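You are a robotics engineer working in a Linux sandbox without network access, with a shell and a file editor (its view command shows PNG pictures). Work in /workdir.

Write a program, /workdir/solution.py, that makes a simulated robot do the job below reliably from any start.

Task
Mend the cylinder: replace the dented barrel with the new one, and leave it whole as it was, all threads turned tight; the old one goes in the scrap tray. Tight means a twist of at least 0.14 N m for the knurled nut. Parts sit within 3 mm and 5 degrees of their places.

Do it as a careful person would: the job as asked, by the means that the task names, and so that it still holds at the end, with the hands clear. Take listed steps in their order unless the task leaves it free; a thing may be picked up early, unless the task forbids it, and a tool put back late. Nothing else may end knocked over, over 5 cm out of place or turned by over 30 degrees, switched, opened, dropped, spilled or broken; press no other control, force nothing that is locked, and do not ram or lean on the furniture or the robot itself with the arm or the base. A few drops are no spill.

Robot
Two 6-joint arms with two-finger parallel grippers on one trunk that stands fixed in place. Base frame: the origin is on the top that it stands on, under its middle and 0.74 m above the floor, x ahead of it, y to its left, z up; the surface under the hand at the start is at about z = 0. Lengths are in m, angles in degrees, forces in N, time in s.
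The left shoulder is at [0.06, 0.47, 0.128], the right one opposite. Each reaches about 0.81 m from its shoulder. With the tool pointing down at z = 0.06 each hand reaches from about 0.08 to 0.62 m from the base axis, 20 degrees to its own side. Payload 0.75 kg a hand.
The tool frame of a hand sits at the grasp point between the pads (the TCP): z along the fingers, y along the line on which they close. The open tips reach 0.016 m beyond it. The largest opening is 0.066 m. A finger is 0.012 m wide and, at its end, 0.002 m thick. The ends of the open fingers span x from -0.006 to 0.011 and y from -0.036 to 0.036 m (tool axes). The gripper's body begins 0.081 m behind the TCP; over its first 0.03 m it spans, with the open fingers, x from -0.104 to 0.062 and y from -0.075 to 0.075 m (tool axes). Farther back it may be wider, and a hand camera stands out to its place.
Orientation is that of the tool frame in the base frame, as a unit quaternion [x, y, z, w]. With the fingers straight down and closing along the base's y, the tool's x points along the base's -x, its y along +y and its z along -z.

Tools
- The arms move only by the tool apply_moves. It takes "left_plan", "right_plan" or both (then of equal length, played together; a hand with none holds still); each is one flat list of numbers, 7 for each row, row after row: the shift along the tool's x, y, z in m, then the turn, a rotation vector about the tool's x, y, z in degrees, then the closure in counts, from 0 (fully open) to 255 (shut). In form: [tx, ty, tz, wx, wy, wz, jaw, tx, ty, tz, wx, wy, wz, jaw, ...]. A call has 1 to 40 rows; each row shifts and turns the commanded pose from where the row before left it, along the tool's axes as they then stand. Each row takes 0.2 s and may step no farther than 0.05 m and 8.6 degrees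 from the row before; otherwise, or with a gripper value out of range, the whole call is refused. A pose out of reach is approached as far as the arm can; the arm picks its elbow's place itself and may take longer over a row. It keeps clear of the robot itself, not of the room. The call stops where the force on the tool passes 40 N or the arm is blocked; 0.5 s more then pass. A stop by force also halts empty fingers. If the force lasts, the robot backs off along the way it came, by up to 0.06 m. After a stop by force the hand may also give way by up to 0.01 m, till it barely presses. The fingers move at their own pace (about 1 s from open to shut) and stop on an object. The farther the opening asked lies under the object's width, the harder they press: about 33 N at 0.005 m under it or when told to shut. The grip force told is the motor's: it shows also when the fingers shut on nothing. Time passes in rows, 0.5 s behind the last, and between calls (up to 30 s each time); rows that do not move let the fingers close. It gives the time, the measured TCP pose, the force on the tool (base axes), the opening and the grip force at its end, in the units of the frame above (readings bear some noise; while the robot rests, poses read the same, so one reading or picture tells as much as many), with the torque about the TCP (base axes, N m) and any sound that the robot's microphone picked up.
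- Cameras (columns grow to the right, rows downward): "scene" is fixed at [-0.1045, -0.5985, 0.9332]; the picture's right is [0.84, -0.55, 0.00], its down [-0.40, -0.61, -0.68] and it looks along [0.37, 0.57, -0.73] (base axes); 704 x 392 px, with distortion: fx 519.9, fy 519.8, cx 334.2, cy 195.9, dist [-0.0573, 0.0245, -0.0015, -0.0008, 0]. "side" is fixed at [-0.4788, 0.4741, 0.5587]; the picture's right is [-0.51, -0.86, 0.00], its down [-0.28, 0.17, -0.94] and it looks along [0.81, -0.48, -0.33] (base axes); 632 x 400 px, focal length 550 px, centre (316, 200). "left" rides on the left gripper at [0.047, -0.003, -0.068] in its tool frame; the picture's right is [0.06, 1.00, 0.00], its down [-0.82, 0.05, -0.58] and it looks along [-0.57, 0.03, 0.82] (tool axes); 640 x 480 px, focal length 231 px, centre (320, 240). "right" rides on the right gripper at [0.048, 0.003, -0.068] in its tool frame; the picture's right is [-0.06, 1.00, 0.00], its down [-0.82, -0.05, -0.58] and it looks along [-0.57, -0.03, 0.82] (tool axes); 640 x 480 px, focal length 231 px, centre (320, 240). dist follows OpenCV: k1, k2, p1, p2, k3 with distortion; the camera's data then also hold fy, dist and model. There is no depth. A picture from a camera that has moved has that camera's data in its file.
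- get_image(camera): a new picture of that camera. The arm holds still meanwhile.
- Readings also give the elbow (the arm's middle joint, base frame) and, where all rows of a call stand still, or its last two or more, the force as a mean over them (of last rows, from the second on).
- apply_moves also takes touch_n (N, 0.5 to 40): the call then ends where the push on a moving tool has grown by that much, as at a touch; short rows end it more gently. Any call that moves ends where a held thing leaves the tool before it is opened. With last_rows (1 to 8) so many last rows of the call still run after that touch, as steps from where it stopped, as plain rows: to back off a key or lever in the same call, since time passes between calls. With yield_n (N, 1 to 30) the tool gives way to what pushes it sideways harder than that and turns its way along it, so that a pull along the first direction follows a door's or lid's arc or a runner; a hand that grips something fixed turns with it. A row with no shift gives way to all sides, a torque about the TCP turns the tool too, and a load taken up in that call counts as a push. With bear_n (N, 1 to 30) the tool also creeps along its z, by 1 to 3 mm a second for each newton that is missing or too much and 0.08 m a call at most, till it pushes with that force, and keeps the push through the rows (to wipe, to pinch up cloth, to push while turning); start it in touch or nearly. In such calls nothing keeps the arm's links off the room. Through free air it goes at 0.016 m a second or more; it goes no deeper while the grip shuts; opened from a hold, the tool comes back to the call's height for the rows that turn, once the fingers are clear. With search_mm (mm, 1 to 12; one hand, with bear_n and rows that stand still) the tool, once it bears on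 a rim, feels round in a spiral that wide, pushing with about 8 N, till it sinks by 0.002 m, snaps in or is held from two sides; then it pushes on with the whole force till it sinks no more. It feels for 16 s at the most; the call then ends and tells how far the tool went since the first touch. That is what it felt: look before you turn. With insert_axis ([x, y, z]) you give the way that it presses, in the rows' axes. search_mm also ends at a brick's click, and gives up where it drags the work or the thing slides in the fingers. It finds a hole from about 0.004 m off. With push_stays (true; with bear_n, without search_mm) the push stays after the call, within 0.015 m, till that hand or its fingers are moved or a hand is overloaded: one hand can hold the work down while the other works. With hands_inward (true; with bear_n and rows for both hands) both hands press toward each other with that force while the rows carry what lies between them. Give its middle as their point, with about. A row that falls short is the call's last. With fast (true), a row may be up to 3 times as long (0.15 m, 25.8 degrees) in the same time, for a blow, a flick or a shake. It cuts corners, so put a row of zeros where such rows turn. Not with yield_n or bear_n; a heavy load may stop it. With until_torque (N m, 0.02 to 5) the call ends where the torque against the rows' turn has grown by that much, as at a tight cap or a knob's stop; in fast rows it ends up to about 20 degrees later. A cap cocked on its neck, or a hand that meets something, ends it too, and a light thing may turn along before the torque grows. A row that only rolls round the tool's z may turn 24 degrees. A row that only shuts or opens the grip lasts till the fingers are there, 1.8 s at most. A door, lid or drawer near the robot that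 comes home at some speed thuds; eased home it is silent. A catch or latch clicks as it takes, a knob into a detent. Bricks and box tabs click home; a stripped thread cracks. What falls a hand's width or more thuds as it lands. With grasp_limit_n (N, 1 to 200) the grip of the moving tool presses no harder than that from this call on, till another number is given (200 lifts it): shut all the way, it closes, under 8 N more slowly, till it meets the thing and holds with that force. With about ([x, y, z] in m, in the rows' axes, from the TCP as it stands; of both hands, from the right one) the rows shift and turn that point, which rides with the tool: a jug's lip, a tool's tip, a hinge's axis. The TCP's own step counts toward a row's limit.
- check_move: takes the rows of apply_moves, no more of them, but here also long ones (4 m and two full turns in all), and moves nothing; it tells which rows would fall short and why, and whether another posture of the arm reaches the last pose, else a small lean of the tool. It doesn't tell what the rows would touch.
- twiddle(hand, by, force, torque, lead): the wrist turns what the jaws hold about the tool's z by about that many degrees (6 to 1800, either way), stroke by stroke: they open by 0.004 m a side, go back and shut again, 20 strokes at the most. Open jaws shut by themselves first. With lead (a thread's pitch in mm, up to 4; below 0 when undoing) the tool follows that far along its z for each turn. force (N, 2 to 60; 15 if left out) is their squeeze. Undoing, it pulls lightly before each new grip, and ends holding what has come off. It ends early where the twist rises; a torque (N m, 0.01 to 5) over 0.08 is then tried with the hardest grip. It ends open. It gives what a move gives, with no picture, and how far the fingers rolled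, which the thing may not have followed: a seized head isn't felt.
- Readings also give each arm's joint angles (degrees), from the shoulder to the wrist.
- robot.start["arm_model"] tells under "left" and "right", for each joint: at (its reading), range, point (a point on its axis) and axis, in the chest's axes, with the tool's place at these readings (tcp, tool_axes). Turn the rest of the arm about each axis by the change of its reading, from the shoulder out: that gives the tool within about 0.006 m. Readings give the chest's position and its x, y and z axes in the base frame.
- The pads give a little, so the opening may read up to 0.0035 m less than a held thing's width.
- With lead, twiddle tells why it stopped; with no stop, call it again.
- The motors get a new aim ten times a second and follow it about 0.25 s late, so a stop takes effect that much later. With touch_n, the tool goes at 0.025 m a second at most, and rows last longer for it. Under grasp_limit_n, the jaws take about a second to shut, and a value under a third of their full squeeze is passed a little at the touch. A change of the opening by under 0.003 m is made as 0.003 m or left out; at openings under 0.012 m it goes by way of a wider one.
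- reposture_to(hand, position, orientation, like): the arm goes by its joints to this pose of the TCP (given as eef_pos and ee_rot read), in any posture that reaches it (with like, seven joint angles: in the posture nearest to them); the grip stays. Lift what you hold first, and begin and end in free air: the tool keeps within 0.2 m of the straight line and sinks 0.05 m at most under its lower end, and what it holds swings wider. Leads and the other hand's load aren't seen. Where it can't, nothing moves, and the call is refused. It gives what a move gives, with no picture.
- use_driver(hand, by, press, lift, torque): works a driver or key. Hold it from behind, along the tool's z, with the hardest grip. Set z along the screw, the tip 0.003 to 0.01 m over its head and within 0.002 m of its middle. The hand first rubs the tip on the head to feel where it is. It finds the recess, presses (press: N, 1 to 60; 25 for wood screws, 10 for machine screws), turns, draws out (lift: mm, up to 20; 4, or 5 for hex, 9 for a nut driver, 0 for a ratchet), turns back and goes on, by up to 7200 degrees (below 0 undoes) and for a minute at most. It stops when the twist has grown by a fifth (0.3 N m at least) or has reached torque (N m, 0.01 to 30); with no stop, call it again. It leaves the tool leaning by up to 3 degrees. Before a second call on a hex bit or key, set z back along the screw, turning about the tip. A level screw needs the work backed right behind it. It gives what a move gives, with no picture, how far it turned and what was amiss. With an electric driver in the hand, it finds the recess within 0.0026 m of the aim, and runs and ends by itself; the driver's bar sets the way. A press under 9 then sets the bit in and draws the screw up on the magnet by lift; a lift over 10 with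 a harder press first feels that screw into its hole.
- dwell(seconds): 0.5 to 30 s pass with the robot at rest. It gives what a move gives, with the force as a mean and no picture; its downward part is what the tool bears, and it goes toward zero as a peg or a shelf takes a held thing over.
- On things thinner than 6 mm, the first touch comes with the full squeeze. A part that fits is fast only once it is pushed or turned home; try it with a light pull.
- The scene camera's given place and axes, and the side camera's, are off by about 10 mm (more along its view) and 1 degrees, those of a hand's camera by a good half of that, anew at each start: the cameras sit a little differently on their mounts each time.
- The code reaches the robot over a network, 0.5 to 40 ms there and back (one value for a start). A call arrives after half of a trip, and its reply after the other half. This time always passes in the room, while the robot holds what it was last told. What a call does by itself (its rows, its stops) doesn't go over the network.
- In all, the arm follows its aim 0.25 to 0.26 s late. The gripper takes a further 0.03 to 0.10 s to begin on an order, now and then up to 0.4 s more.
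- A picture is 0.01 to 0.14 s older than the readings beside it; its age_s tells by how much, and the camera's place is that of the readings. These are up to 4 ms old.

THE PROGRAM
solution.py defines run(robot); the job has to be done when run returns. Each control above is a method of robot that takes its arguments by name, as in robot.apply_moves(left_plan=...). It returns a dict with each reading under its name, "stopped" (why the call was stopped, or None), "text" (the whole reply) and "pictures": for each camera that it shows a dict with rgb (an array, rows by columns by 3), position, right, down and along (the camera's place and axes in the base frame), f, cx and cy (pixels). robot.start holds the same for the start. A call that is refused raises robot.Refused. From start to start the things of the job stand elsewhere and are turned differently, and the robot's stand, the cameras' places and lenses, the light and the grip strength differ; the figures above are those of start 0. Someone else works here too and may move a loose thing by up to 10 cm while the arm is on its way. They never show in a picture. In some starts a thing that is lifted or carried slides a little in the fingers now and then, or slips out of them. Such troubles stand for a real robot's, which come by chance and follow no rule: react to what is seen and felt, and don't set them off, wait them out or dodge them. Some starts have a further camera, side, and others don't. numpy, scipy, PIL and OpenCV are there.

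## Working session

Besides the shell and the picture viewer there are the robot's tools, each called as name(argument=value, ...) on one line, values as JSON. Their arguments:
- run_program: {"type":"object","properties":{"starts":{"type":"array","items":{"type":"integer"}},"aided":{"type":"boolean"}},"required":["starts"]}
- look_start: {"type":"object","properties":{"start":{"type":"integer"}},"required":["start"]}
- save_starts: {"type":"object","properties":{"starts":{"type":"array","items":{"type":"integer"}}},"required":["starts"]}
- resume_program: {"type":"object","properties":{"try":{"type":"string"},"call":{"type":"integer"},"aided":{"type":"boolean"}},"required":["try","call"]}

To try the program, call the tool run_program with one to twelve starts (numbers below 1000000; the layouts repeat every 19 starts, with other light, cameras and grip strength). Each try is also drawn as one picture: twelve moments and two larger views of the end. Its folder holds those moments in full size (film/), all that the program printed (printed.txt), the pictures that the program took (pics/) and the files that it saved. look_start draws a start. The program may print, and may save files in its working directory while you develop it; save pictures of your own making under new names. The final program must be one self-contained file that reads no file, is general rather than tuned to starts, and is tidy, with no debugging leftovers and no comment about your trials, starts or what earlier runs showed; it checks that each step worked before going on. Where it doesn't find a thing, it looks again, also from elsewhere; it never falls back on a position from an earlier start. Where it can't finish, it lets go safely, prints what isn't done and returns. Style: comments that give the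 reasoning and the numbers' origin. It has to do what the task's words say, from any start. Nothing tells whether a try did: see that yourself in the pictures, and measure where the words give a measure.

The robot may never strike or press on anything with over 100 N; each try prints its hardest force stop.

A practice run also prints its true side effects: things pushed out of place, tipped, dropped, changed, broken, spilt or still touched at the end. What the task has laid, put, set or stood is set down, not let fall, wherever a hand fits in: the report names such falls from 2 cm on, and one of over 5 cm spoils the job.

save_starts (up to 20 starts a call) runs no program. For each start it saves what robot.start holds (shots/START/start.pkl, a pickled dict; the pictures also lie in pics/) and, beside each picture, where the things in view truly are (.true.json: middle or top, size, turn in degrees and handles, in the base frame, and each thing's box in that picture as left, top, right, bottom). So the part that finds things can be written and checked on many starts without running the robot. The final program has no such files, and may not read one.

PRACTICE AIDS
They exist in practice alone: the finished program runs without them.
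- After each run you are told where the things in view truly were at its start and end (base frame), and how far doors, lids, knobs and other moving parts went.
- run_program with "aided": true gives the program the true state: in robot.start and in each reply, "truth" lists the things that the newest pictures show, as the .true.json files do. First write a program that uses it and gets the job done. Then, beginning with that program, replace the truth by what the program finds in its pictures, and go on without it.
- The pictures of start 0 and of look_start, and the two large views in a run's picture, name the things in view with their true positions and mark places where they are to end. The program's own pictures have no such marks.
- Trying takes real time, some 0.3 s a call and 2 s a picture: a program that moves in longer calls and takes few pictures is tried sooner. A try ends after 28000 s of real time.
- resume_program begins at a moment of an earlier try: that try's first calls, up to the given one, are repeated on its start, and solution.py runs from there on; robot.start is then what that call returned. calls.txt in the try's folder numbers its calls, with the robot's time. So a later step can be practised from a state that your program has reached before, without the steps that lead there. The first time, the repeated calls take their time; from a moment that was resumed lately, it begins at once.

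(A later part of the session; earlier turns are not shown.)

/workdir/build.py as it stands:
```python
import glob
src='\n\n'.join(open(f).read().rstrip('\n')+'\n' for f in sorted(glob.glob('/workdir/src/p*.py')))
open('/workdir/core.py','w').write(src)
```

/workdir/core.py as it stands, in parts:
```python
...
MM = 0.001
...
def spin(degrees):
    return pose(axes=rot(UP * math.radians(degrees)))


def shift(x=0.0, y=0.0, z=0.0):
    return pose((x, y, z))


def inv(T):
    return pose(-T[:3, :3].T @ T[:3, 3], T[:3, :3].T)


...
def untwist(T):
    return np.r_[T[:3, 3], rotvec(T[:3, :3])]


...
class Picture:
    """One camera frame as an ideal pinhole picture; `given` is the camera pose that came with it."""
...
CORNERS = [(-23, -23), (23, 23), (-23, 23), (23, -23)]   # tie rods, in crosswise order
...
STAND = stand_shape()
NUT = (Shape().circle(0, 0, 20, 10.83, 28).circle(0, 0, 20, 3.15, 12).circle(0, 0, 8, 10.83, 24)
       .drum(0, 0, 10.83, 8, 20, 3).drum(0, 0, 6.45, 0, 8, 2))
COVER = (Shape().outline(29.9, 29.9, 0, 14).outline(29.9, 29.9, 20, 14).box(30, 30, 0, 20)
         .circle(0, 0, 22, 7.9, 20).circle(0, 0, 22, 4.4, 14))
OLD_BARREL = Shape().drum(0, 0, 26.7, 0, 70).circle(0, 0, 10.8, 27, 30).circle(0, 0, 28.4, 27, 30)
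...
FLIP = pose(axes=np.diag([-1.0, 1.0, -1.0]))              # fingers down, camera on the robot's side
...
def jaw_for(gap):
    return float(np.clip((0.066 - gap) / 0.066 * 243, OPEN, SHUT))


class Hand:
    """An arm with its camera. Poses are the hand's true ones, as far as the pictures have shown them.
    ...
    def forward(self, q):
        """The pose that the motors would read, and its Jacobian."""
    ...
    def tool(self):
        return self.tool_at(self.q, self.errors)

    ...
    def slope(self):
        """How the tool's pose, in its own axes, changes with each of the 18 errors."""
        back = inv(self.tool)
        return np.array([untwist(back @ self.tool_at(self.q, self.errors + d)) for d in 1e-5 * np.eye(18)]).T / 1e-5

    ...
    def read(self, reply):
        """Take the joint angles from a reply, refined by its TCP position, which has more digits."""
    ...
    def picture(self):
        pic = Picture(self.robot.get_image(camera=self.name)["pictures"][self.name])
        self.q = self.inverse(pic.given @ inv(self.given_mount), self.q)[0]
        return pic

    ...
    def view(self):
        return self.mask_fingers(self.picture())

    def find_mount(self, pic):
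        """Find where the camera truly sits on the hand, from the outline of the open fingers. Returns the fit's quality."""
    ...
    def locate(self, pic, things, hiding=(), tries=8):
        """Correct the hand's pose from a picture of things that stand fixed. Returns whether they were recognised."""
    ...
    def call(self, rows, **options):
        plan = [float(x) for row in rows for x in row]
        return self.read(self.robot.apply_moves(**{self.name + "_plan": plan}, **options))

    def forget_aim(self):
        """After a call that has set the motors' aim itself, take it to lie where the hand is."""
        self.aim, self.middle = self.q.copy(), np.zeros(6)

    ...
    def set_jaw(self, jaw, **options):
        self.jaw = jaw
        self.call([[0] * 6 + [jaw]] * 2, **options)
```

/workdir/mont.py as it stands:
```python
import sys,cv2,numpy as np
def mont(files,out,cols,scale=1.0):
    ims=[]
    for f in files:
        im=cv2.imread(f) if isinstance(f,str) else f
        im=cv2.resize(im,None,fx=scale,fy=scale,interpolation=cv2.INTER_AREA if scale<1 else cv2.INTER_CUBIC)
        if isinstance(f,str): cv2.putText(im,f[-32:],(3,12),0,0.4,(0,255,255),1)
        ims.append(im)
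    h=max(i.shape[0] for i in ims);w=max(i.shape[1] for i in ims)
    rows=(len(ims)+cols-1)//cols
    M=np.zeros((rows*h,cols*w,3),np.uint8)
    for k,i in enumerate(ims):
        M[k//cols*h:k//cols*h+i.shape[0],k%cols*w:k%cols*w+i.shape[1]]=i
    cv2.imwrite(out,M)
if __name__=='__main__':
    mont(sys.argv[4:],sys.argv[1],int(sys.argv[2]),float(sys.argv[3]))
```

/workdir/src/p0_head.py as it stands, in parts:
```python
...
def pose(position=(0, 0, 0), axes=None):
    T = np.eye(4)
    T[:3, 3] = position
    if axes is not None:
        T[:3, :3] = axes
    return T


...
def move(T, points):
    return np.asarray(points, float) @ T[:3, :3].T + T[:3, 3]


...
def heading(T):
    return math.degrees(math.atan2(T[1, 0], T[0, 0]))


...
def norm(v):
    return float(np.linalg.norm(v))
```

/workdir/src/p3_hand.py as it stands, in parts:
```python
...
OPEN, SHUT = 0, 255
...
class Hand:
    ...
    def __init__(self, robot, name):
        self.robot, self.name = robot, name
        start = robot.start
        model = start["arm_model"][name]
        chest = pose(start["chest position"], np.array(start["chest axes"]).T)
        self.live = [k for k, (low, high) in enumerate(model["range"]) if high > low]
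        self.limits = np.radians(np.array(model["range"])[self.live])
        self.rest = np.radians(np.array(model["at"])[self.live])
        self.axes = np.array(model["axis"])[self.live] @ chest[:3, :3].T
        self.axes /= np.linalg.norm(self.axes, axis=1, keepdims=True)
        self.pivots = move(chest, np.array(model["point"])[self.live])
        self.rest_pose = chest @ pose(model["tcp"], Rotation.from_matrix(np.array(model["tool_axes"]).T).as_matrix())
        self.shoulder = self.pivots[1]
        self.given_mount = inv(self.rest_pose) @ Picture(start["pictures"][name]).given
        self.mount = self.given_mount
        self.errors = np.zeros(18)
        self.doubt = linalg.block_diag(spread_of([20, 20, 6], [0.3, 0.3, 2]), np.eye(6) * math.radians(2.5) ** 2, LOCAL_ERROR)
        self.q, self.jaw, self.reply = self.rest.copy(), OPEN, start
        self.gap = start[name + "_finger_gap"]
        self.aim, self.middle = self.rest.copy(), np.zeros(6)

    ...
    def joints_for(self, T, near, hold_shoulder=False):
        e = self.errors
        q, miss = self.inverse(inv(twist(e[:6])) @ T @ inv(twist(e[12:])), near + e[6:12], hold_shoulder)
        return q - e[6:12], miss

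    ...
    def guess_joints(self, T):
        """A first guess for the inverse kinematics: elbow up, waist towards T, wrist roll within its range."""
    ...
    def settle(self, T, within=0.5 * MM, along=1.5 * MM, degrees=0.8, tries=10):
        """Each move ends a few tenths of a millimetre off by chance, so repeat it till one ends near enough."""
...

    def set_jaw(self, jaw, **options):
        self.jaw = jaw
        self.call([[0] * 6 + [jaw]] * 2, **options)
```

```bash
cd /workdir; python3 build.py; cat > dh.py <<'E'
"""dev harness: call counting, checkpoints"""
import sys; sys.path.insert(0,'/workdir')
from core import *
import pickle, os, time
np.set_printoptions(precision=4,suppress=True,linewidth=200)
class Spy:
    def __init__(s,robot,n=0):
        s._r=robot; s.n=n; s.start=robot.start; s.Refused=robot.Refused; s.truth=robot.start.get('truth'); s.log=[]
    def __getattr__(s,k):
        if k.startswith('_'): raise AttributeError(k)
        f=getattr(s._r,k)
        def g(**a):
            s.n+=1
            r=f(**a)
            if r.get('truth'): s.truth=r['truth']
            s.log.append((s.n,k,a,{x:y for x,y in r.items() if x!='pictures'}))
            return r
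        return g
    def __getstate__(s): return {'n':s.n,'start':s.start,'log':s.log,'truth':s.truth}
    def __setstate__(s,d): s.__dict__.update(d)
def save(name,robot,obj):
    pickle.dump((robot,obj),open(name+'.pkl','wb')); print('CHECKPOINT',name,'call',robot.n)
def load(path,robot):
    spy,obj=pickle.load(open(path,'rb')); spy._r=robot; spy.Refused=robot.Refused
    return spy,obj
def things(tr,name): return [t for t in tr if t['name']==name]
def brief(r):
    keys=('left_','right_','chest','t:','left joints','right joints')
    return ' | '.join(l for l in r['text'].split('\n') if not l.startswith(keys))
E
cat > solution.py <<'E'
import sys; sys.path.insert(0,'/workdir')
from dh import *
def run(robot):
    robot=Spy(robot)
    t=things(robot.truth,'end cover')[0]
    C=shift(t['centre'][0],t['centre'][1],0)@spin(t['yaw']+90)
    h=Hand(robot,'left')
    h.mount,sc=h.find_mount(Picture(robot.start['pictures']['left'])); print('mount',sc,untwist(inv(h.given_mount)@h.mount))
    W=[(STAND,C),(OLD_BARREL,C@shift(z=.07)),(COVER,C@shift(z=.14))]+[(NUT,C@shift(x*MM,y*MM,.16)) for x,y in CORNERS]
    def look(tries=8):
        b=h.tool;t0=time.process_time();ok=h.locate(h.view(),W,tries=tries);d=untwist(inv(b)@h.tool)
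        s=h.slope();sd=np.sqrt(np.diag(s@h.doubt@s.T))
        print(robot.n,'look',ok,round(h.score,2),(d[:3]*1e3).round(2),np.degrees(d[3:]).round(2),'sd',(sd[:3]*1e3).round(2),np.degrees(sd[3:]).round(2),round(time.process_time()-t0,2))
    def go(T,**k):
        s=h.go(T,**k);d=untwist(inv(T)@h.tool);print(robot.n,'go',s,(d[:3]*1e3).round(2),np.degrees(d[3:]).round(2),'mid',np.degrees(h.middle).round(2))
    for yaw in (0,-60,-120,-60,0):
        go(C@shift(z=.25)@spin(yaw)@FLIP);look(40)
    h.set_jaw(jaw_for(.036))
    N=C@shift(-.023,.023,0)
    for z in (.215,.2,.2,.2,.2):
        go(N@shift(z=z)@FLIP);look()
    for z in (.18,.18,.18,.18):
        go(N@shift(z=z)@FLIP);look()
    save('a',robot,(h,C,W))
    for i in range(3):
        r=robot.twiddle(hand='left',by=-1800,lead=-1.0);print(r['text'] if i==0 else brief(r));h.read(r);h.forget_aim()
        print(untwist(inv(N@shift(z=.18)@FLIP)@h.tool),h.gap)
        h.picture();print([t['centre'] for t in things(robot.truth,'knurled nut')])
        save('b%d'%i,robot,(h,C,W))
        if h.gap<.024:break
E
```

```text
(no output)
```

run_program(starts=[0], aided=true)

```text
start 0: the program ran to its end; ended at 235 s after 35 calls; force stops 0; side effects: none; picture: runs/006_start0/film.png
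truly, at the start (base frame, m): new barrel middle [0.325, 0.144, 0.035], turned -49.0 degrees; end cover middle [0.235, 0.075, 0.149], turned -90.0 degrees; knurled nut middle [0.212, 0.098, 0.17], turned -90.0 degrees; knurled nut middle [0.258, 0.098, 0.17], turned -90.0 degrees; knurled nut middle [0.212, 0.052, 0.17], turned -90.0 degrees; knurled nut middle [0.258, 0.052, 0.17], turned -90.0 degrees; dented barrel middle [0.235, 0.075, 0.105], turned -90.0 degrees; scrap tray top [0.319, -0.163, 0.004], turned -79.0 degrees; leaflet middle [0.512, 0.198, 0.133], turned -83.0 degrees; blue parts tray middle [0.255, 0.395, 0.008], turned -90.0 degrees; scrap tray middle [0.319, -0.163, 0.018], turned -79.0 degrees
truly, at the end (base frame, m): new barrel middle [0.325, 0.144, 0.035], turned -49.0 degrees; end cover middle [0.235, 0.075, 0.149], turned -90.0 degrees; knurled nut middle [0.212, 0.098, 0.175], turned 23.0 degrees; knurled nut middle [0.258, 0.098, 0.17], turned -90.0 degrees; knurled nut middle [0.212, 0.052, 0.17], turned -90.0 degrees; knurled nut middle [0.258, 0.052, 0.17], turned -90.0 degrees; dented barrel middle [0.235, 0.075, 0.105], turned -90.0 degrees; scrap tray top [0.319, -0.163, 0.004], turned -79.0 degrees; leaflet middle [0.512, 0.198, 0.133], turned -83.0 degrees; scrap tray middle [0.319, -0.163, 0.018], turned -79.0 degrees; blue parts tray middle [0.255, 0.395, 0.008], turned -90.0 degrees
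id [-0.17 -0.69  0.16  0.25 -0.    0.05]
19 look True 0.87 [ 0.12 -0.05  0.07] [-0.02 -0.11  0.  ] sd [0.1  0.08 0.12] [0.05 0.04 0.06] 0.04
20 go None [-0.23  0.37  0.88] [-0.51  0.32  0.11] mid [-0.16 -0.69  0.16  0.25 -0.    0.18]
21 look True 0.87 [ 0.05  0.08 -0.16] [-0.01 -0.1   0.03] sd [0.09 0.08 0.12] [0.05 0.04 0.06] 0.04
22 go None [-0.82  0.06 -0.59] [ 0.02  0.15 -0.14] mid [-0.16 -0.69  0.24  0.25 -0.06  0.18]
23 look True 0.86 [0.17 0.03 0.01] [ 0.01 -0.23  0.07] sd [0.09 0.07 0.11] [0.05 0.04 0.07] 0.04
24 go None [ 0.48 -0.02 -0.58] [ 0.02 -0.03 -0.09] mid [-0.16 -0.69  0.24  0.25 -0.06  0.02]
25 look True 0.86 [-0.07  0.09  0.14] [-0.   -0.06  0.03] sd [0.09 0.07 0.1 ] [0.04 0.04 0.06] 0.04
26 go None [ 0.76  0.57 -0.63] [ 0.05 -0.04 -0.09] mid [-0.23 -0.69  0.24  0.25 -0.1  -0.13]
27 look True 0.85 [-0.09  0.04  0.18] [-0.01 -0.08 -0.  ] sd [0.09 0.07 0.11] [0.04 0.04 0.06] 0.04
28 go None [ 0.39 -0.38 -0.13] [ 0.35 -0.18 -0.13] mid [-0.31 -0.69  0.24  0.26 -0.05 -0.33]
29 look True 0.88 [-0.22 -0.16 -0.24] [ 0.05 -0.09  0.04] sd [0.09 0.07 0.1 ] [0.04 0.04 0.06] 0.04
CHECKPOINT a call 29
t: 93.4
left_eef_pos: [0.2203, 0.1047, 0.1775]
left_ee_rot: [-0.659, 0.752, 0.007, 0.03]
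left_force: [0.3, 1.7, -1.0]
left_mean force: [-0.45, 1.24, -0.38]
left_moment: [0.03, 0.04, 0.05]
left_finger_gap: 0.034
left_gripper_force: 0.0
left_joint angles: [67.8, 9.3, 0.0, 87.8, -3.0, 84.7, 150.5]
left_elbow: [0.1009, 0.3709, 0.4141]
right_eef_pos: [0.3, -0.4698, 0.3263]
right_ee_rot: [-0.001, 1.0, 0.0, -0.004]
right_force: [0.1, 0.4, -0.4]
right_mean force: [0.05, -0.13, 0.03]
right_moment: [-0.03, 0.02, 0.01]
right_finger_gap: 0.0659
right_gripper_force: 0.0
right_joint angles: [0.1, -19.3, 0.0, 90.8, 0.0, 108.9, -0.1]
right_elbow: [0.0169, -0.47, 0.4309]
chest position: [0.0, 0.0001, 0.128]
chest axes: [[1.0, 0.0, 0.0], [0.0, 1.0, 0.0], [0.0, 0.0, 1.0]]
fingers rolled: -453.0
strokes: 6
[-0.001   0.0003 -0.0003  0.0035  0.0136 -1.389 ] 0.034
[[0.212, 0.098, 0.171], [0.258, 0.098, 0.17], [0.212, 0.052, 0.17], [0.258, 0.052, 0.17]]
CHECKPOINT b0 call 31
fingers rolled: -660.0 | strokes: 6
[-0.0007 -0.0005 -0.0025  0.0045  0.0094 -1.3637] 0.0336
[[0.212, 0.098, 0.173], [0.258, 0.098, 0.17], [0.212, 0.052, 0.17], [0.258, 0.052, 0.17]]
CHECKPOINT b1 call 33
fingers rolled: -832.0 | strokes: 6
[-0.0007  0.0003 -0.0026  0.0014  0.0064 -1.3428] 0.0329
[[0.212, 0.098, 0.175], [0.258, 0.098, 0.17], [0.212, 0.052, 0.17], [0.258, 0.052, 0.17]]
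CHECKPOINT b2 call 35
```

```bash
cd /workdir; head -22 runs/006_start0/printed.txt; tail -8 runs/006_start0/calls.txt; ls runs/006_start0/pics | tail -5
```

```text
mount 0.9742813551029696 [-0.0057 -0.0018  0.0007  0.0021  0.0043 -0.0084]
1 go None [-0.92 -0.99  4.57] [-0.96  0.34  0.06] mid [ 0.01 -0.65  0.33  0.   -0.48  0.07]
2 look True 0.65 [ 3.01 -5.23 -4.69] [3.75 5.04 3.26] sd [0.46 0.64 0.24] [0.19 0.14 0.15] 1.67
3 go None [-0.18  0.99  0.12] [-0.33  0.   -0.22] mid [ 0.   -0.69  0.37  0.23 -0.48 -0.06]
4 look True 0.82 [ 0.99 -1.43 -0.72] [-1.24 -0.64  0.57] sd [0.16 0.17 0.2 ] [0.09 0.08 0.08] 0.05
5 go None [-2.04 -0.33  1.89] [ 0.28 -0.15 -0.02] mid [-0.17 -0.63  0.03  0.2   0.01 -0.15]
6 look True 0.84 [-1.75 -1.47  0.53] [-1.25  1.16  0.2 ] sd [0.17 0.24 0.2 ] [0.08 0.07 0.08] 0.04
7 go None [ 0.27 -0.54 -0.72] [ 0.65 -0.56  0.26] mid [-0.21 -0.64  0.13  0.1  -0.04  0.07]
8 look True 0.91 [ 0.41 -1.42  0.45] [-1.02 -0.76 -0.02] sd [0.27 0.23 0.2 ] [0.07 0.06 0.07] 0.04
9 go None [-0.19  3.33 -0.81] [0.21 0.17 0.16] mid [-0.16 -0.64  0.13  0.1  -0.04  0.31]
10 look True 0.91 [ 1.36 -0.05  0.32] [ 0.17 -1.1  -0.07] sd [0.13 0.15 0.19] [0.06 0.05 0.07] 0.04
12 go None [-1.55  0.28 -1.38] [ 0.3   0.42 -0.53] mid [-0.13 -0.58  0.19  0.15 -0.02 -0.04]
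13 look True 0.84 [2.03 0.26 0.65] [-0.1  -0.74  0.29] sd [0.2  0.19 0.19] [0.06 0.05 0.08] 0.04
14 go None [-0.4  -0.71  0.55] [-0.04  0.03 -0.03] mid [-0.2  -0.69  0.24  0.25  0.03 -0.12]
15 look True 0.86 [0.6  0.26 0.27] [-0.09 -0.2   0.12] sd [0.11 0.09 0.13] [0.05 0.05 0.07] 0.03
16 go None [-0.21  0.02  1.89] [-0.41  0.3   0.07] mid [-0.2  -0.69  0.24  0.25 -0.   -0.12]
17 look True 0.85 [0.06 0.23 0.25] [-0.01 -0.06  0.08] sd [0.1  0.08 0.12] [0.05 0.04 0.06] 0.04
18 go None [-0.28  0.55  0.62] [-0.49  0.34  0.13] mid [-0.17 -0.69  0.16  0.25 -0.    0.05]
19 look True 0.87 [ 0.12 -0.05  0.07] [-0.02 -0.11  0.  ] sd [0.1  0.08 0.12] [0.05 0.04 0.06] 0.04
20 go None [-0.23  0.37  0.88] [-0.51  0.32  0.11] mid [-0.16 -0.69  0.16  0.25 -0.    0.18]
21 look True 0.87 [ 0.05  0.08 -0.16] [-0.01 -0.1   0.03] sd [0.09 0.08 0.12] [0.05 0.04 0.06] 0.04
22 go None [-0.82  0.06 -0.59] [ 0.02  0.15 -0.14] mid [-0.16 -0.69  0.24  0.25 -0.06  0.18]
28 27.3 s apply_moves
29 27.3 s get_image
30 93.4 s twiddle
31 93.4 s get_image
32 161.0 s twiddle
33 161.1 s get_image
34 235.0 s twiddle
35 235.0 s get_image
036_left.png
039_left.json
039_left.png
042_left.json
042_left.png
```

```bash
cd /workdir; ls -l --time-style=full-iso runs/006_start0/pics/*.png | awk '{print $7,$9}' | tail -6; for d in runs/005_*; do ls -l --time-style=full-iso $d/pics/*.png | awk '{print $7}' | sed -n '5p;$p' | tr '\n' ' '; echo $d; done; python3 mont.py v/a.png 2 1 runs/006_start0/pics/033_left.png runs/006_start0/pics/042_left.png
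```

```text
00:00:00.000000000 runs/006_start0/pics/029_left.png
00:00:00.000000000 runs/006_start0/pics/031_left.png
00:00:00.000000000 runs/006_start0/pics/033_left.png
00:00:00.000000000 runs/006_start0/pics/036_left.png
00:00:00.000000000 runs/006_start0/pics/039_left.png
00:00:00.000000000 runs/006_start0/pics/042_left.png
00:00:00.000000000 00:00:00.000000000 runs/005_start0
00:00:00.000000000 00:00:00.000000000 runs/005_start1
00:00:00.000000000 00:00:00.000000000 runs/005_start13
00:00:00.000000000 00:00:00.000000000 runs/005_start17
00:00:00.000000000 00:00:00.000000000 runs/005_start2
00:00:00.000000000 00:00:00.000000000 runs/005_start23
00:00:00.000000000 00:00:00.000000000 runs/005_start4
00:00:00.000000000 00:00:00.000000000 runs/005_start8
```

View /workdir/v/a.png

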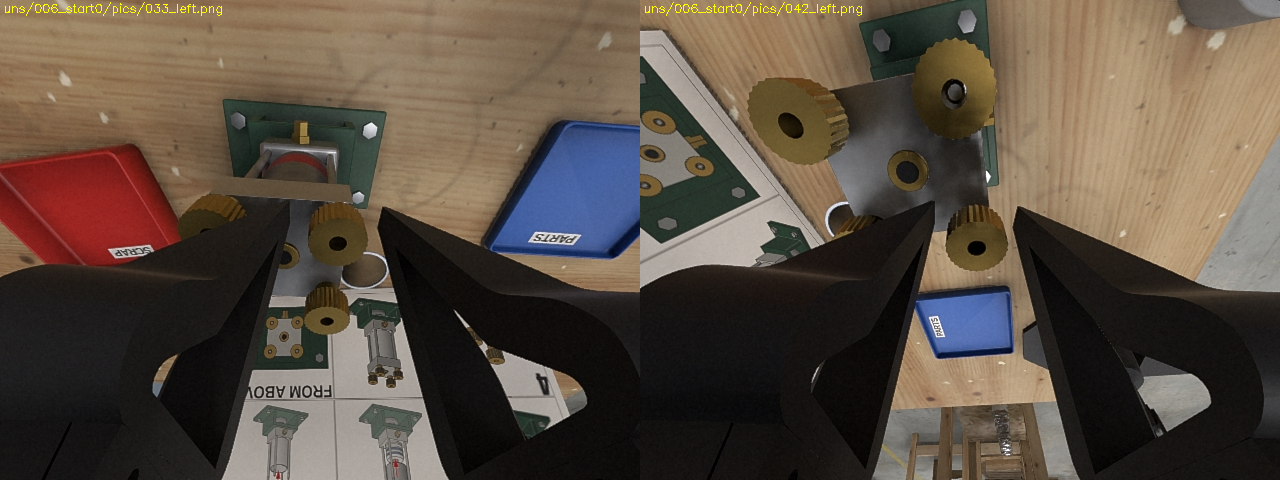

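```bash
cd /workdir; cat > solution.py <<'E'
import sys; sys.path.insert(0,'/workdir')
from dh import *
def run(robot):
    robot,(h,C,W)=load('/workdir/runs/006_start0/b2.pkl',robot)
    N=C@shift(-.023,.023,0)
    for i in range(5):
        t0=time.time()
        r=robot.twiddle(hand='left',by=-1800,lead=-1.0);print(brief(r),r['t'],time.time()-t0,r['left_joint angles'],r['left_force']);h.read(r);h.forget_aim()
        print(untwist(inv(N@shift(z=.18)@FLIP)@h.tool),h.gap)
        h.picture();print([t['centre'] for t in things(robot.truth,'knurled nut')])
        save('c%d'%i,robot,(h,C,W))
        if h.gap<.024:break
E
```

```text
(no output)
```

resume_program(try="006_start0", call=35, aided=true)

```text
start 0: the program ran to its end; ended at 580 s after 10 calls; force stops 0; side effects: cyl nut1 is still touched; picture: runs/007_start0/film.png
truly, at the start (base frame, m): new barrel middle [0.325, 0.144, 0.035], turned -49.0 degrees; end cover middle [0.235, 0.075, 0.149], turned -90.0 degrees; knurled nut middle [0.212, 0.098, 0.17], turned -90.0 degrees; knurled nut middle [0.258, 0.098, 0.17], turned -90.0 degrees; knurled nut middle [0.212, 0.052, 0.17], turned -90.0 degrees; knurled nut middle [0.258, 0.052, 0.17], turned -90.0 degrees; dented barrel middle [0.235, 0.075, 0.105], turned -90.0 degrees; scrap tray top [0.319, -0.163, 0.004], turned -79.0 degrees; leaflet middle [0.512, 0.198, 0.133], turned -83.0 degrees; blue parts tray middle [0.255, 0.395, 0.008], turned -90.0 degrees; scrap tray middle [0.319, -0.163, 0.018], turned -79.0 degrees
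truly, at the end (base frame, m): new barrel middle [0.325, 0.144, 0.035], turned -49.0 degrees; end cover middle [0.235, 0.075, 0.149], turned -90.0 degrees; knurled nut middle [0.212, 0.098, 0.176], turned -135.0 degrees; knurled nut middle [0.258, 0.098, 0.17], turned -90.0 degrees; knurled nut middle [0.212, 0.052, 0.17], turned -90.0 degrees; knurled nut middle [0.258, 0.052, 0.17], turned -90.0 degrees; dented barrel middle [0.235, 0.075, 0.105], turned -90.0 degrees; scrap tray top [0.319, -0.163, 0.004], turned -79.0 degrees; leaflet middle [0.512, 0.198, 0.133], turned -83.0 degrees; scrap tray middle [0.319, -0.163, 0.018], turned -79.0 degrees; blue parts tray middle [0.255, 0.395, 0.008], turned -90.0 degrees
fingers rolled: -900.0 | strokes: 6 307.8 52.688639402389526 [68.1, 9.5, 0.0, 86.8, -3.3, 85.7, 146.7] [0.3, -0.2, 1.1]
[-0.0004 -0.0003 -0.0043  0.0025  0.0074 -1.3179] 0.0331
[[0.212, 0.098, 0.176], [0.258, 0.098, 0.17], [0.212, 0.052, 0.17], [0.258, 0.052, 0.17]]
CHECKPOINT c0 call 37
fingers rolled: -900.0 | strokes: 6 382.8 52.26820397377014 [67.8, 9.5, 0.0, 86.1, -3.2, 86.9, 144.9] [0.6, 1.2, -0.4]
[-0.0012  0.0015 -0.008  -0.0062  0.0073 -1.2901] 0.0336
[[0.212, 0.098, 0.176], [0.258, 0.098, 0.17], [0.212, 0.052, 0.17], [0.258, 0.052, 0.17]]
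CHECKPOINT c1 call 39
fingers rolled: -561.0 | strokes: 5 475.2 55.22469449043274 [67.8, 9.7, 0.0, 84.2, -3.0, 88.9, 158.3] [0.2, -0.8, 0.7]
[-0.001   0.0007 -0.0169 -0.0125  0.0095 -1.5246] 0.0655
[[0.212, 0.098, 0.176], [0.258, 0.098, 0.17], [0.212, 0.052, 0.17], [0.258, 0.052, 0.17]]
CHECKPOINT c2 call 41
fingers rolled: -350.0 | strokes: 5 546.1 46.58928442001343 [68.0, 9.8, 0.0, 83.2, -3.2, 89.9, 156.3] [0.6, -2.2, 1.2]
[-0.0006  0.0004 -0.0213 -0.014   0.0059 -1.4869] 0.0538
[[0.212, 0.098, 0.176], [0.258, 0.098, 0.17], [0.212, 0.052, 0.17], [0.258, 0.052, 0.17]]
CHECKPOINT c3 call 43
fingers rolled: 0.0 | strokes: 0 | stopped: the grip shut on nothing 580.1 19.825315713882446 [68.4, 9.8, 0.0, 83.1, -3.1, 89.9, -23.2] [-0.7, -2.5, 2.4]
[ 0.0019 -0.0013 -0.0222  0.0105  0.0078  1.6534] 0.0
[[0.212, 0.098, 0.176], [0.258, 0.098, 0.17], [0.212, 0.052, 0.17], [0.258, 0.052, 0.17]]
CHECKPOINT c4 call 45
```

```bash
cd /workdir
cat > solution.py <<'E'
import sys; sys.path.insert(0,'/workdir')
from dh import *
def run(robot):
    robot,(h,C,W)=load('/workdir/runs/006_start0/a.pkl',robot)
    N=C@shift(-.023,.023,0)
    def show(tag,r):
        d=untwist(inv(N@shift(z=.18)@FLIP)@h.tool)
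        print(robot.n,tag,r['t'],'pos',(d[:3]*1e3).round(1),'roll',r['left_joint angles'][6],'F',r['left_force'],'M',r['left_moment'],'gap',h.gap,r['left_gripper_force'],brief(r),round(time.time()-t0,1))
    def nut():
        h.picture();t=things(robot.truth,'knurled nut');print('   nut',[(x['centre'],x['yaw']) for x in t if abs(x['centre'][0]-.212)<.01 and abs(x['centre'][1]-.098)<.01])
    t0=time.time()
    h.jaw=255;show('shut',h.call([[0]*6+[255]]));nut()
    for i in range(8):
        show('turn',h.call([[0]*5+[-3,255]]+[[0]*6+[255]]*2))
    nut()
    for i in range(6):
        show('back',h.call([[0]*5+[6,255]]+[[0]*6+[255]]*2))
    nut()
    show('turn',h.call([[0]*5+[-12,255]]));nut()
    op=jaw_for(.031)
    show('open',h.call([[0]*6+[op]]))
    for i in range(8):
        q=np.degrees(h.aim[5]) if i==0 else q
        s=np.sign(h.forward(h.q)[1][5,5]*h.tool[2,2])
        back=(165*s-q)*s
        n=math.ceil(abs(back)/24)
        show('back',h.call([[0]*5+[back/n,op]]*n+[[0,0,-0.0009*(i>0),0,0,0,op]]))
        show('turn',h.call([[0]*6+[255]]+[[0]*5+[-330/14,255]]*14));q=-165*s
        nut()
        if i<7:show('open',h.call([[0]*6+[op]]))
    save('a',robot,(h,C,W))
    for i in range(4):
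        show('lift',h.call([[0,0,-.005,0,0,0,255]]));nut()
E
```

```text
(no output)
```

resume_program(try="006_start0", call=29, aided=true)

```text
start 0: the program ran to its end; ended at 113 s after 60 calls; force stops 0; side effects: cyl nut1 is still touched; picture: runs/008_start0/film.png
truly, at the start (base frame, m): new barrel middle [0.325, 0.144, 0.035], turned -49.0 degrees; end cover middle [0.235, 0.075, 0.149], turned -90.0 degrees; knurled nut middle [0.212, 0.098, 0.17], turned -90.0 degrees; knurled nut middle [0.258, 0.098, 0.17], turned -90.0 degrees; knurled nut middle [0.212, 0.052, 0.17], turned -90.0 degrees; knurled nut middle [0.258, 0.052, 0.17], turned -90.0 degrees; dented barrel middle [0.235, 0.075, 0.105], turned -90.0 degrees; scrap tray top [0.319, -0.163, 0.004], turned -79.0 degrees; leaflet middle [0.512, 0.198, 0.133], turned -83.0 degrees; blue parts tray middle [0.255, 0.395, 0.008], turned -90.0 degrees; scrap tray middle [0.319, -0.163, 0.018], turned -79.0 degrees
truly, at the end (base frame, m): new barrel middle [0.325, 0.144, 0.035], turned -49.0 degrees; end cover middle [0.235, 0.075, 0.149], turned -90.0 degrees; knurled nut middle [0.212, 0.099, 0.193], turned 49.0 degrees; knurled nut middle [0.258, 0.098, 0.17], turned -90.0 degrees; knurled nut middle [0.212, 0.052, 0.17], turned -90.0 degrees; knurled nut middle [0.258, 0.052, 0.17], turned -90.0 degrees; dented barrel middle [0.235, 0.075, 0.105], turned -90.0 degrees; scrap tray top [0.319, -0.163, 0.004], turned -79.0 degrees; leaflet middle [0.512, 0.198, 0.133], turned -83.0 degrees; scrap tray middle [0.319, -0.163, 0.018], turned -79.0 degrees; blue parts tray middle [0.255, 0.395, 0.008], turned -90.0 degrees
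0.173], -166.0)]
62 open 69.2 pos [-0.7  1.3 -4.6] roll 164.7 F [2.5, -4.4, 2.2] M [0.16, 0.08, -0.02] gap 0.0325 0.0  50.5
63 back 72.8 pos [-1.2  2.3 -5.1] roll -164.7 F [-1.0, 2.7, -2.3] M [-0.06, -0.08, 0.04] gap 0.0325 0.0  52.3
64 turn 76.5 pos [-0.6  1.4 -6.2] roll 164.4 F [-1.1, -2.6, 0.8] M [-0.06, -0.21, -0.01] gap 0.0203 33.5  56.4
   nut [([0.212, 0.098, 0.174], 167.0)]
66 open 77.4 pos [-0.8  1.5 -6.3] roll 164.8 F [0.4, -2.3, -0.1] M [-0.01, -0.07, -0.01] gap 0.0325 0.1  57.8
67 back 80.9 pos [-0.9  2.5 -6.4] roll -164.8 F [-1.2, 0.6, -3.1] M [-0.19, -0.06, 0.0] gap 0.0325 0.1  59.9
68 turn 84.7 pos [-0.5  2.  -7.7] roll 164.5 F [-0.9, 0.0, -0.1] M [-0.16, -0.06, -0.01] gap 0.0203 32.8  63.2
   nut [([0.212, 0.098, 0.175], 139.0)]
70 open 86.0 pos [-0.5  1.9 -7.7] roll 164.9 F [-0.6, 0.9, -1.6] M [-0.1, -0.09, -0.02] gap 0.0325 0.1  64.7
71 back 89.5 pos [-1.1  2.9 -7.9] roll -164.6 F [0.7, -2.2, 0.5] M [0.09, -0.03, 0.01] gap 0.0325 0.1  67.0
72 turn 93.4 pos [-0.6  1.9 -8.9] roll 164.3 F [-1.3, 1.0, 0.3] M [-0.1, -0.26, -0.06] gap 0.0203 32.8  70.6
   nut [([0.212, 0.098, 0.176], 108.0)]
74 open 94.3 pos [-0.6  2.  -8.9] roll 164.8 F [1.6, -3.0, 0.6] M [0.2, 0.09, -0.02] gap 0.0325 0.0  72.2
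75 back 98.0 pos [-1.6  2.6 -9. ] roll -164.4 F [0.4, 2.5, -2.3] M [-0.15, -0.01, -0.01] gap 0.0325 0.0  74.8
76 turn 101.7 pos [ -0.7   2.2 -10. ] roll 164.3 F [-1.1, -0.9, 3.2] M [-0.13, -0.05, 0.01] gap 0.0203 33.6  78.1
   nut [([0.212, 0.098, 0.176], 78.0)]
78 open 102.6 pos [ -0.9   1.7 -10. ] roll 164.9 F [1.9, -4.6, 2.3] M [0.15, 0.05, 0.0] gap 0.0325 0.1  79.6
79 back 106.1 pos [ -1.    2.6 -10.2] roll -164.8 F [-0.4, 1.5, -2.8] M [-0.13, -0.06, 0.0] gap 0.0325 0.1  81.8
80 turn 110.1 pos [ -0.8   2.2 -11.2] roll 164.8 F [0.4, -1.9, 0.6] M [-0.07, 0.05, 0.02] gap 0.0203 33.3  85.5
   nut [([0.212, 0.098, 0.177], 49.0)]
CHECKPOINT a call 81
82 lift 110.8 pos [ -0.2   2.7 -12. ] roll 165.1 F [-0.2, 0.8, -4.4] M [-0.24, -0.06, -0.04] gap 0.0203 33.6  87.3
   nut [([0.212, 0.099, 0.178], 49.0)]
84 lift 111.5 pos [ -0.4   2.8 -17.5] roll 165.1 F [-1.2, 3.2, -3.8] M [-0.15, -0.03, -0.01] gap 0.0203 32.9  88.4
   nut [([0.212, 0.099, 0.183], 49.0)]
86 lift 112.3 pos [ -0.6   2.6 -22.5] roll 165.1 F [-1.5, 3.0, -4.7] M [-0.19, -0.07, -0.03] gap 0.0203 33.0  89.7
   nut [([0.212, 0.098, 0.188], 49.0)]
88 lift 113.0 pos [ -0.4   2.9 -26.9] roll 165.1 F [-0.5, 3.5, -3.6] M [-0.18, -0.02, -0.02] gap 0.0203 33.4  90.9
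   nut [([0.212, 0.099, 0.193], 49.0)]
```

```bash
cd /workdir; cat runs/008_start0/printed.txt | head -50
```

```text
30 shut 28.2 pos [ 0.1  0.1 -0.1] roll 71.2 F [1.3, -4.8, 1.5] M [0.18, -0.01, 0.04] gap 0.0207 33.5  1.1
   nut [([0.212, 0.098, 0.17], -90.0)]
32 turn 29.3 pos [-0.   0.1 -0.2] roll 73.2 F [2.0, -6.9, 1.1] M [0.12, 0.09, -0.18] gap 0.0207 33.3  3.7
33 turn 30.4 pos [-0.1  0.1 -0.3] roll 75.9 F [1.2, -7.0, -0.3] M [0.09, 0.0, -0.26] gap 0.0207 33.4  4.9
34 turn 31.6 pos [-0.1  0.1 -0.2] roll 79.1 F [3.3, -10.3, 3.3] M [0.29, 0.16, -0.15] gap 0.0207 32.9  6.3
35 turn 32.7 pos [-0.2  0.  -0.2] roll 82.2 F [3.6, -10.7, 0.0] M [0.3, 0.03, -0.21] gap 0.0207 32.7  7.2
36 turn 33.8 pos [-0.2  0.1 -0.4] roll 85.0 F [2.0, -8.6, -0.1] M [0.28, 0.04, -0.17] gap 0.0207 33.4  8.2
37 turn 34.9 pos [-0.4  0.1 -0.4] roll 88.5 F [2.9, -7.8, -0.9] M [0.25, 0.02, -0.13] gap 0.0207 33.0  9.3
38 turn 36.0 pos [-0.4  0.  -0.5] roll 91.2 F [1.8, -6.6, 0.3] M [0.23, 0.0, -0.13] gap 0.0207 33.7  10.3
39 turn 37.1 pos [-0.4  0.1 -0.4] roll 94.5 F [3.0, -7.7, 0.1] M [0.34, 0.01, -0.11] gap 0.0207 32.7  11.8
   nut [([0.212, 0.098, 0.17], -67.0)]
41 back 38.3 pos [-0.5  0.2 -0.4] roll 89.4 F [1.9, -10.1, 0.2] M [0.36, 0.06, 0.12] gap 0.0207 32.9  13.5
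42 back 39.4 pos [-0.5  0.1 -0.4] roll 83.6 F [1.3, -7.8, 0.5] M [0.37, 0.11, 0.2] gap 0.0207 32.8  14.7
43 back 40.5 pos [-0.6  0.1 -0.5] roll 77.8 F [1.4, -6.7, 0.4] M [0.25, 0.0, 0.26] gap 0.0207 33.0  15.7
44 back 41.6 pos [-0.5  0.3 -0.6] roll 72.2 F [1.9, -7.4, 0.6] M [0.13, 0.15, 0.27] gap 0.0207 33.3  17.1
45 back 42.8 pos [-0.9  0.3 -0.6] roll 65.6 F [2.2, -6.0, -2.5] M [-0.07, -0.04, 0.19] gap 0.0207 32.9  19.3
46 back 43.9 pos [-0.7  0.4 -0.6] roll 59.6 F [2.3, -9.2, -0.2] M [0.01, 0.07, 0.12] gap 0.0205 32.6  21.2
   nut [([0.212, 0.098, 0.17], -90.0)]
48 turn 44.6 pos [-0.7  0.3 -0.7] roll 69.6 F [1.0, -6.9, 0.0] M [0.15, 0.01, -0.18] gap 0.0205 33.7  22.8
   nut [([0.212, 0.098, 0.17], -80.0)]
50 open 45.5 pos [-1.1  0.5 -0.7] roll 70.8 F [1.5, -3.9, 0.2] M [-0.1, -0.04, -0.06] gap 0.0325 0.1  24.2
51 back 48.3 pos [-1.9  1.4 -1.2] roll -164.7 F [2.8, -7.7, 1.2] M [0.2, -0.01, 0.04] gap 0.0325 0.2  26.0
52 turn 52.0 pos [-0.6  0.9 -2. ] roll 164.2 F [-1.3, -2.9, 0.5] M [-0.11, -0.26, -0.01] gap 0.0207 33.2  32.0
   nut [([0.212, 0.098, 0.171], -110.0)]
54 open 52.9 pos [-0.6  1.  -2.1] roll 165.1 F [1.2, -3.4, 1.2] M [-0.01, 0.02, 0.01] gap 0.0327 0.0  33.5
55 back 56.4 pos [-1.5  1.5 -2.2] roll -164.4 F [0.7, -1.5, -1.4] M [-0.2, -0.04, 0.02] gap 0.0327 0.1  35.6
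56 turn 60.1 pos [-0.6  0.8 -3.5] roll 164.3 F [-0.5, -3.6, 1.0] M [-0.03, -0.16, -0.06] gap 0.0207 33.0  41.3
   nut [([0.212, 0.098, 0.172], -139.0)]
58 open 61.1 pos [-1.   1.1 -3.5] roll 164.7 F [1.4, -5.6, 1.2] M [0.03, 0.04, -0.02] gap 0.0327 0.0  42.8
59 back 64.6 pos [-1.4  2.3 -3.5] roll -164.6 F [-0.7, 0.8, -1.9] M [-0.18, -0.03, 0.03] gap 0.0327 0.0  45.1
60 turn 68.3 pos [-0.6  1.2 -4.7] roll 164.2 F [-1.8, -1.4, -0.1] M [-0.13, -0.22, -0.01] gap 0.0205 32.4  49.3
   nut [([0.212, 0.098, 0.173], -166.0)]
62 open 69.2 pos [-0.7  1.3 -4.6] roll 164.7 F [2.5, -4.4, 2.2] M [0.16, 0.08, -0.02] gap 0.0325 0.0  50.5
63 back 72.8 pos [-1.2  2.3 -5.1] roll -164.7 F [-1.0, 2.7, -2.3] M [-0.06, -0.08, 0.04] gap 0.0325 0.0  52.3
64 turn 76.5 pos [-0.6  1.4 -6.2] roll 164.4 F [-1.1, -2.6, 0.8] M [-0.06, -0.21, -0.01] gap 0.0203 33.5  56.4
   nut [([0.212, 0.098, 0.174], 167.0)]
66 open 77.4 pos [-0.8  1.5 -6.3] roll 164.8 F [0.4, -2.3, -0.1] M [-0.01, -0.07, -0.01] gap 0.0325 0.1  57.8
67 back 80.9 pos [-0.9  2.5 -6.4] roll -164.8 F [-1.2, 0.6, -3.1] M [-0.19, -0.06, 0.0] gap 0.0325 0.1  59.9
68 turn 84.7 pos [-0.5  2.  -7.7] roll 164.5 F [-0.9, 0.0, -0.1] M [-0.16, -0.06, -0.01] gap 0.0203 32.8  63.2
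   nut [([0.212, 0.098, 0.175], 139.0)]
70 open 86.0 pos [-0.5  1.9 -7.7] roll 164.9 F [-0.6, 0.9, -1.6] M [-0.1, -0.09, -0.02] gap 0.0325 0.1  64.7
71 back 89.5 pos [-1.1  2.9 -7.9] roll -164.6 F [0.7, -2.2, 0.5] M [0.09, -0.03, 0.01] gap 0.0325 0.1  67.0
72 turn 93.4 pos [-0.6  1.9 -8.9] roll 164.3 F [-1.3, 1.0, 0.3] M [-0.1, -0.26, -0.06] gap 0.0203 32.8  70.6
   nut [([0.212, 0.098, 0.176], 108.0)]
74 open 94.3 pos [-0.6  2.  -8.9] roll 164.8 F [1.6, -3.0, 0.6] M [0.2, 0.09, -0.02] gap 0.0325 0.0  72.2
75 back 98.0 pos [-1.6  2.6 -9. ] roll -164.4 F [0.4, 2.5, -2.3] M [-0.15, -0.01, -0.01] gap 0.0325 0.0  74.8
76 turn 101.7 pos [ -0.7   2.2 -10. ] roll 164.3 F [-1.1, -0.9, 3.2] M [-0.13, -0.05, 0.01] gap 0.0203 33.6  78.1
   nut [([0.212, 0.098, 0.176], 78.0)]
78 open 102.6 pos [ -0.9   1.7 -10. ] roll 164.9 F [1.9, -4.6, 2.3] M [0.15, 0.05, 0.0] gap 0.0325 0.1  79.6
79 back 106.1 pos [ -1.    2.6 -10.2] roll -164.8 F [-0.4, 1.5, -2.8] M [-0.13, -0.06, 0.0] gap 0.0325 0.1  81.8
```

```bash
cd /workdir
python3 - <<'E'
import sys; sys.path.insert(0,'/workdir')
from mont import mont
mont([f'shots/{k}/pics/000_scene.png' for k in (1,3,4,6,7,12,15,16,18)],'v/a.png',3,0.62)
E
```

```text
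(no output)
```

View /workdir/v/a.png

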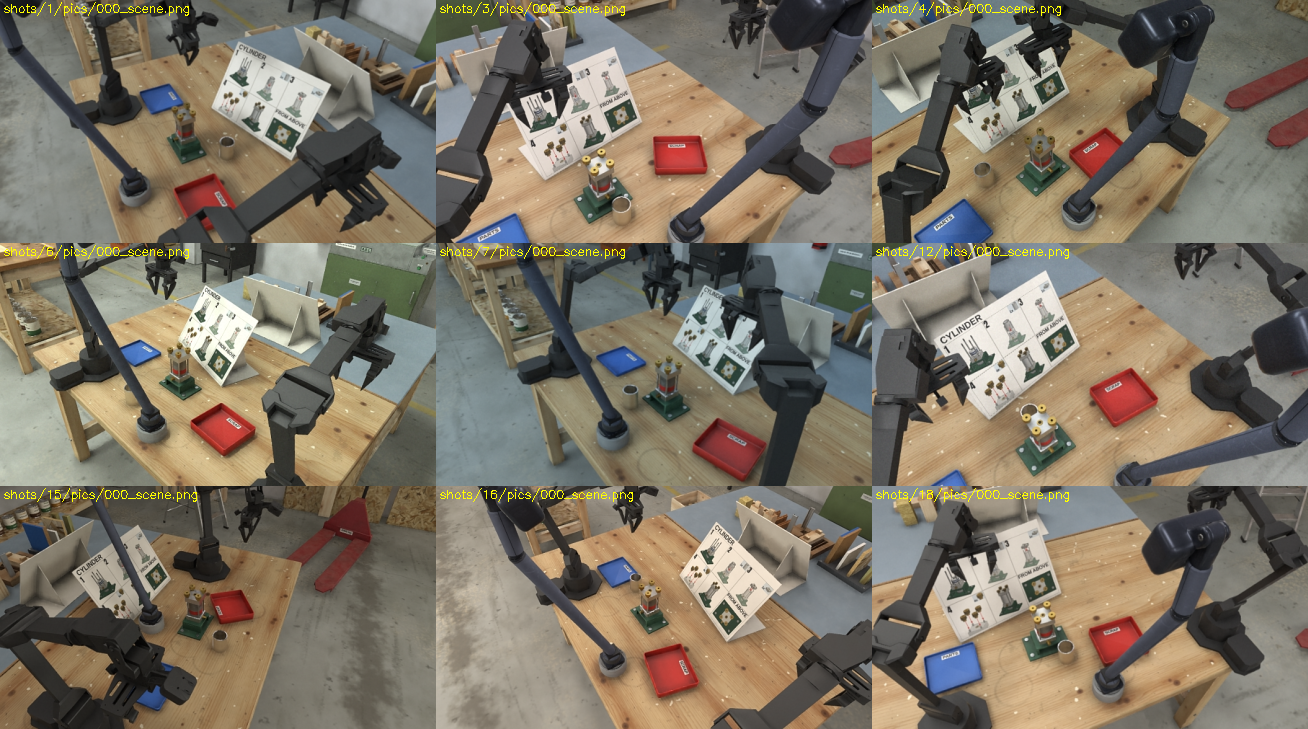

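```bash
cd /workdir; python3 - <<'E'
s=open('src/p3_hand.py').read()
s=s.replace('''    def set_jaw(self, jaw, **options):
        self.jaw = jaw
        self.call([[0] * 6 + [jaw]] * 2, **options)
''','''    def jaw_rows(self, jaw):
        self.jaw = jaw
        return [[0] * 6 + [jaw]]

    def roll_rows(self, degrees):
        """Rows that turn the last joint alone; positive is clockwise seen from behind the hand, as to do up a nut."""
        count = math.ceil(abs(degrees) / 23.9)
        self.aim = self.aim + np.eye(6)[5] * self.sense * math.radians(degrees)
        return [[0] * 5 + [degrees / count, self.jaw] for _ in range(count)]

    @property
    def roll(self):
        return self.sense * math.degrees(self.q[5])

    def set_jaw(self, jaw, **options):
        self.call(self.jaw_rows(jaw) * 2, **options)
''')
s=s.replace('''        self.shoulder = self.pivots[1]
''','''        self.shoulder = self.pivots[1]
        self.sense = np.sign(self.axes[5] @ self.rest_pose[:3, 2])
''')
open('src/p3_hand.py','w').write(s)
E
python3 build.py
cat > ex1.py <<'E'
from dh import *
def state(h,T,tag):
    d=untwist(inv(T)@h.tool);r=h.reply;n=h.name
    print(h.robot.n,tag,r['t'],'d',(d[:3]*1e3).round(1),np.degrees(d[3:5]).round(1),'F',r[n+'_force'],'Mz',r[n+'_moment'][2],'gap',h.gap,brief(r))
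def look(h,W,hiding=(),tries=8):
    b=h.tool;ok=h.locate(h.view(),W,hiding,tries=tries);d=untwist(inv(b)@h.tool)
    print(h.robot.n,'look',ok,round(h.score,2),(d[:3]*1e3).round(2),np.degrees(d[3:]).round(2))
def upright(h,p):
    return pose(p)@spin(heading(h.tool@FLIP))@FLIP
def travel(h,T,z=.25):
    h.go(upright(h,[*h.tool[:2,3],z]))
    d=h.sense*math.degrees(h.joints_for(T,h.guess_joints(T))[0][5]-h.q[5])
    if abs(d)>30:h.call(h.roll_rows(d))
    h.go(pose([*T[:2,3],z],T[:3,:3]),step=.04)
def unscrew(h,N,W):
    op=jaw_for(.031);h.set_jaw(op)
    T=N@shift(z=.035)@FLIP
    travel(h,T,.215);h.go(T);look(h,W);h.settle(N@shift(z=.019)@FLIP)
    for i in range(7):
        h.call(h.jaw_rows(op)+h.roll_rows(168-h.roll))
        h.settle(upright(h,move(N,[0,0,.019+.00093*(i+.5)])),within=.001,along=.002)
        h.call(h.jaw_rows(SHUT)+h.roll_rows(-336))
        if i in(0,6):state(h,N@FLIP,'stroke')
    h.go(upright(h,move(N,[0,0,.045])),step=.008);state(h,N@FLIP,'lifted')
E
cat > solution.py <<'E'
import sys; sys.path.insert(0,'/workdir')
from ex1 import *
def run(robot):
    robot,(h,C,W)=load('/workdir/runs/006_start0/a.pkl',robot)
    h.sense=np.sign(h.axes[5]@h.rest_pose[:3,2])
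    for k,(x,y) in enumerate([(-23,23),(23,-23),(23,23),(-23,-23)]):
        N=C@shift(x*MM,y*MM,.16)
        unscrew(h,N,W)
        W=[w for w in W if norm(w[1][:3,3]-N[:3,3])>.001 or w[0] is not W[-1][0] and len(w[0].drums)!=2]
        h.view()
        P=shift(.255+[-.04,.04,.04,-.04][k],.395+[-.035,-.035,.035,.035][k],0)@spin(-90)
        travel(h,P@FLIP,.22);h.go(P@shift(z=.04)@FLIP);h.view()
        if k==0:
            for z in range(34,6,-3):
                h.go(P@shift(z=z*MM)@FLIP);state(h,P@FLIP,'down%d'%z)
        elif k==1:
            print(h.go(P@shift(z=.005)@FLIP,step=.004,touch_n=3));state(h,P@FLIP,'touch')
        elif k==2:
            h.call([[0]*6+[SHUT]]*12,bear_n=3);state(h,P@FLIP,'bear');h.forget_aim()
        else:
            h.go(P@shift(z=.016)@FLIP,step=.005);state(h,P@FLIP,'plain')
        h.view();print([t['centre'] for t in things(robot.truth,'knurled nut') if t['centre'][2]<.1])
        h.set_jaw(jaw_for(.036));state(h,P@FLIP,'open')
        h.go(P@shift(z=.06)@FLIP);state(h,P@shift(z=.06)@FLIP,'up');h.view();print([(t['centre'],t['tilt']) for t in things(robot.truth,'knurled nut') if t['centre'][2]<.1])
        save('n%d'%k,robot,(h,C,W))
E
```

```text
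(no output)
```

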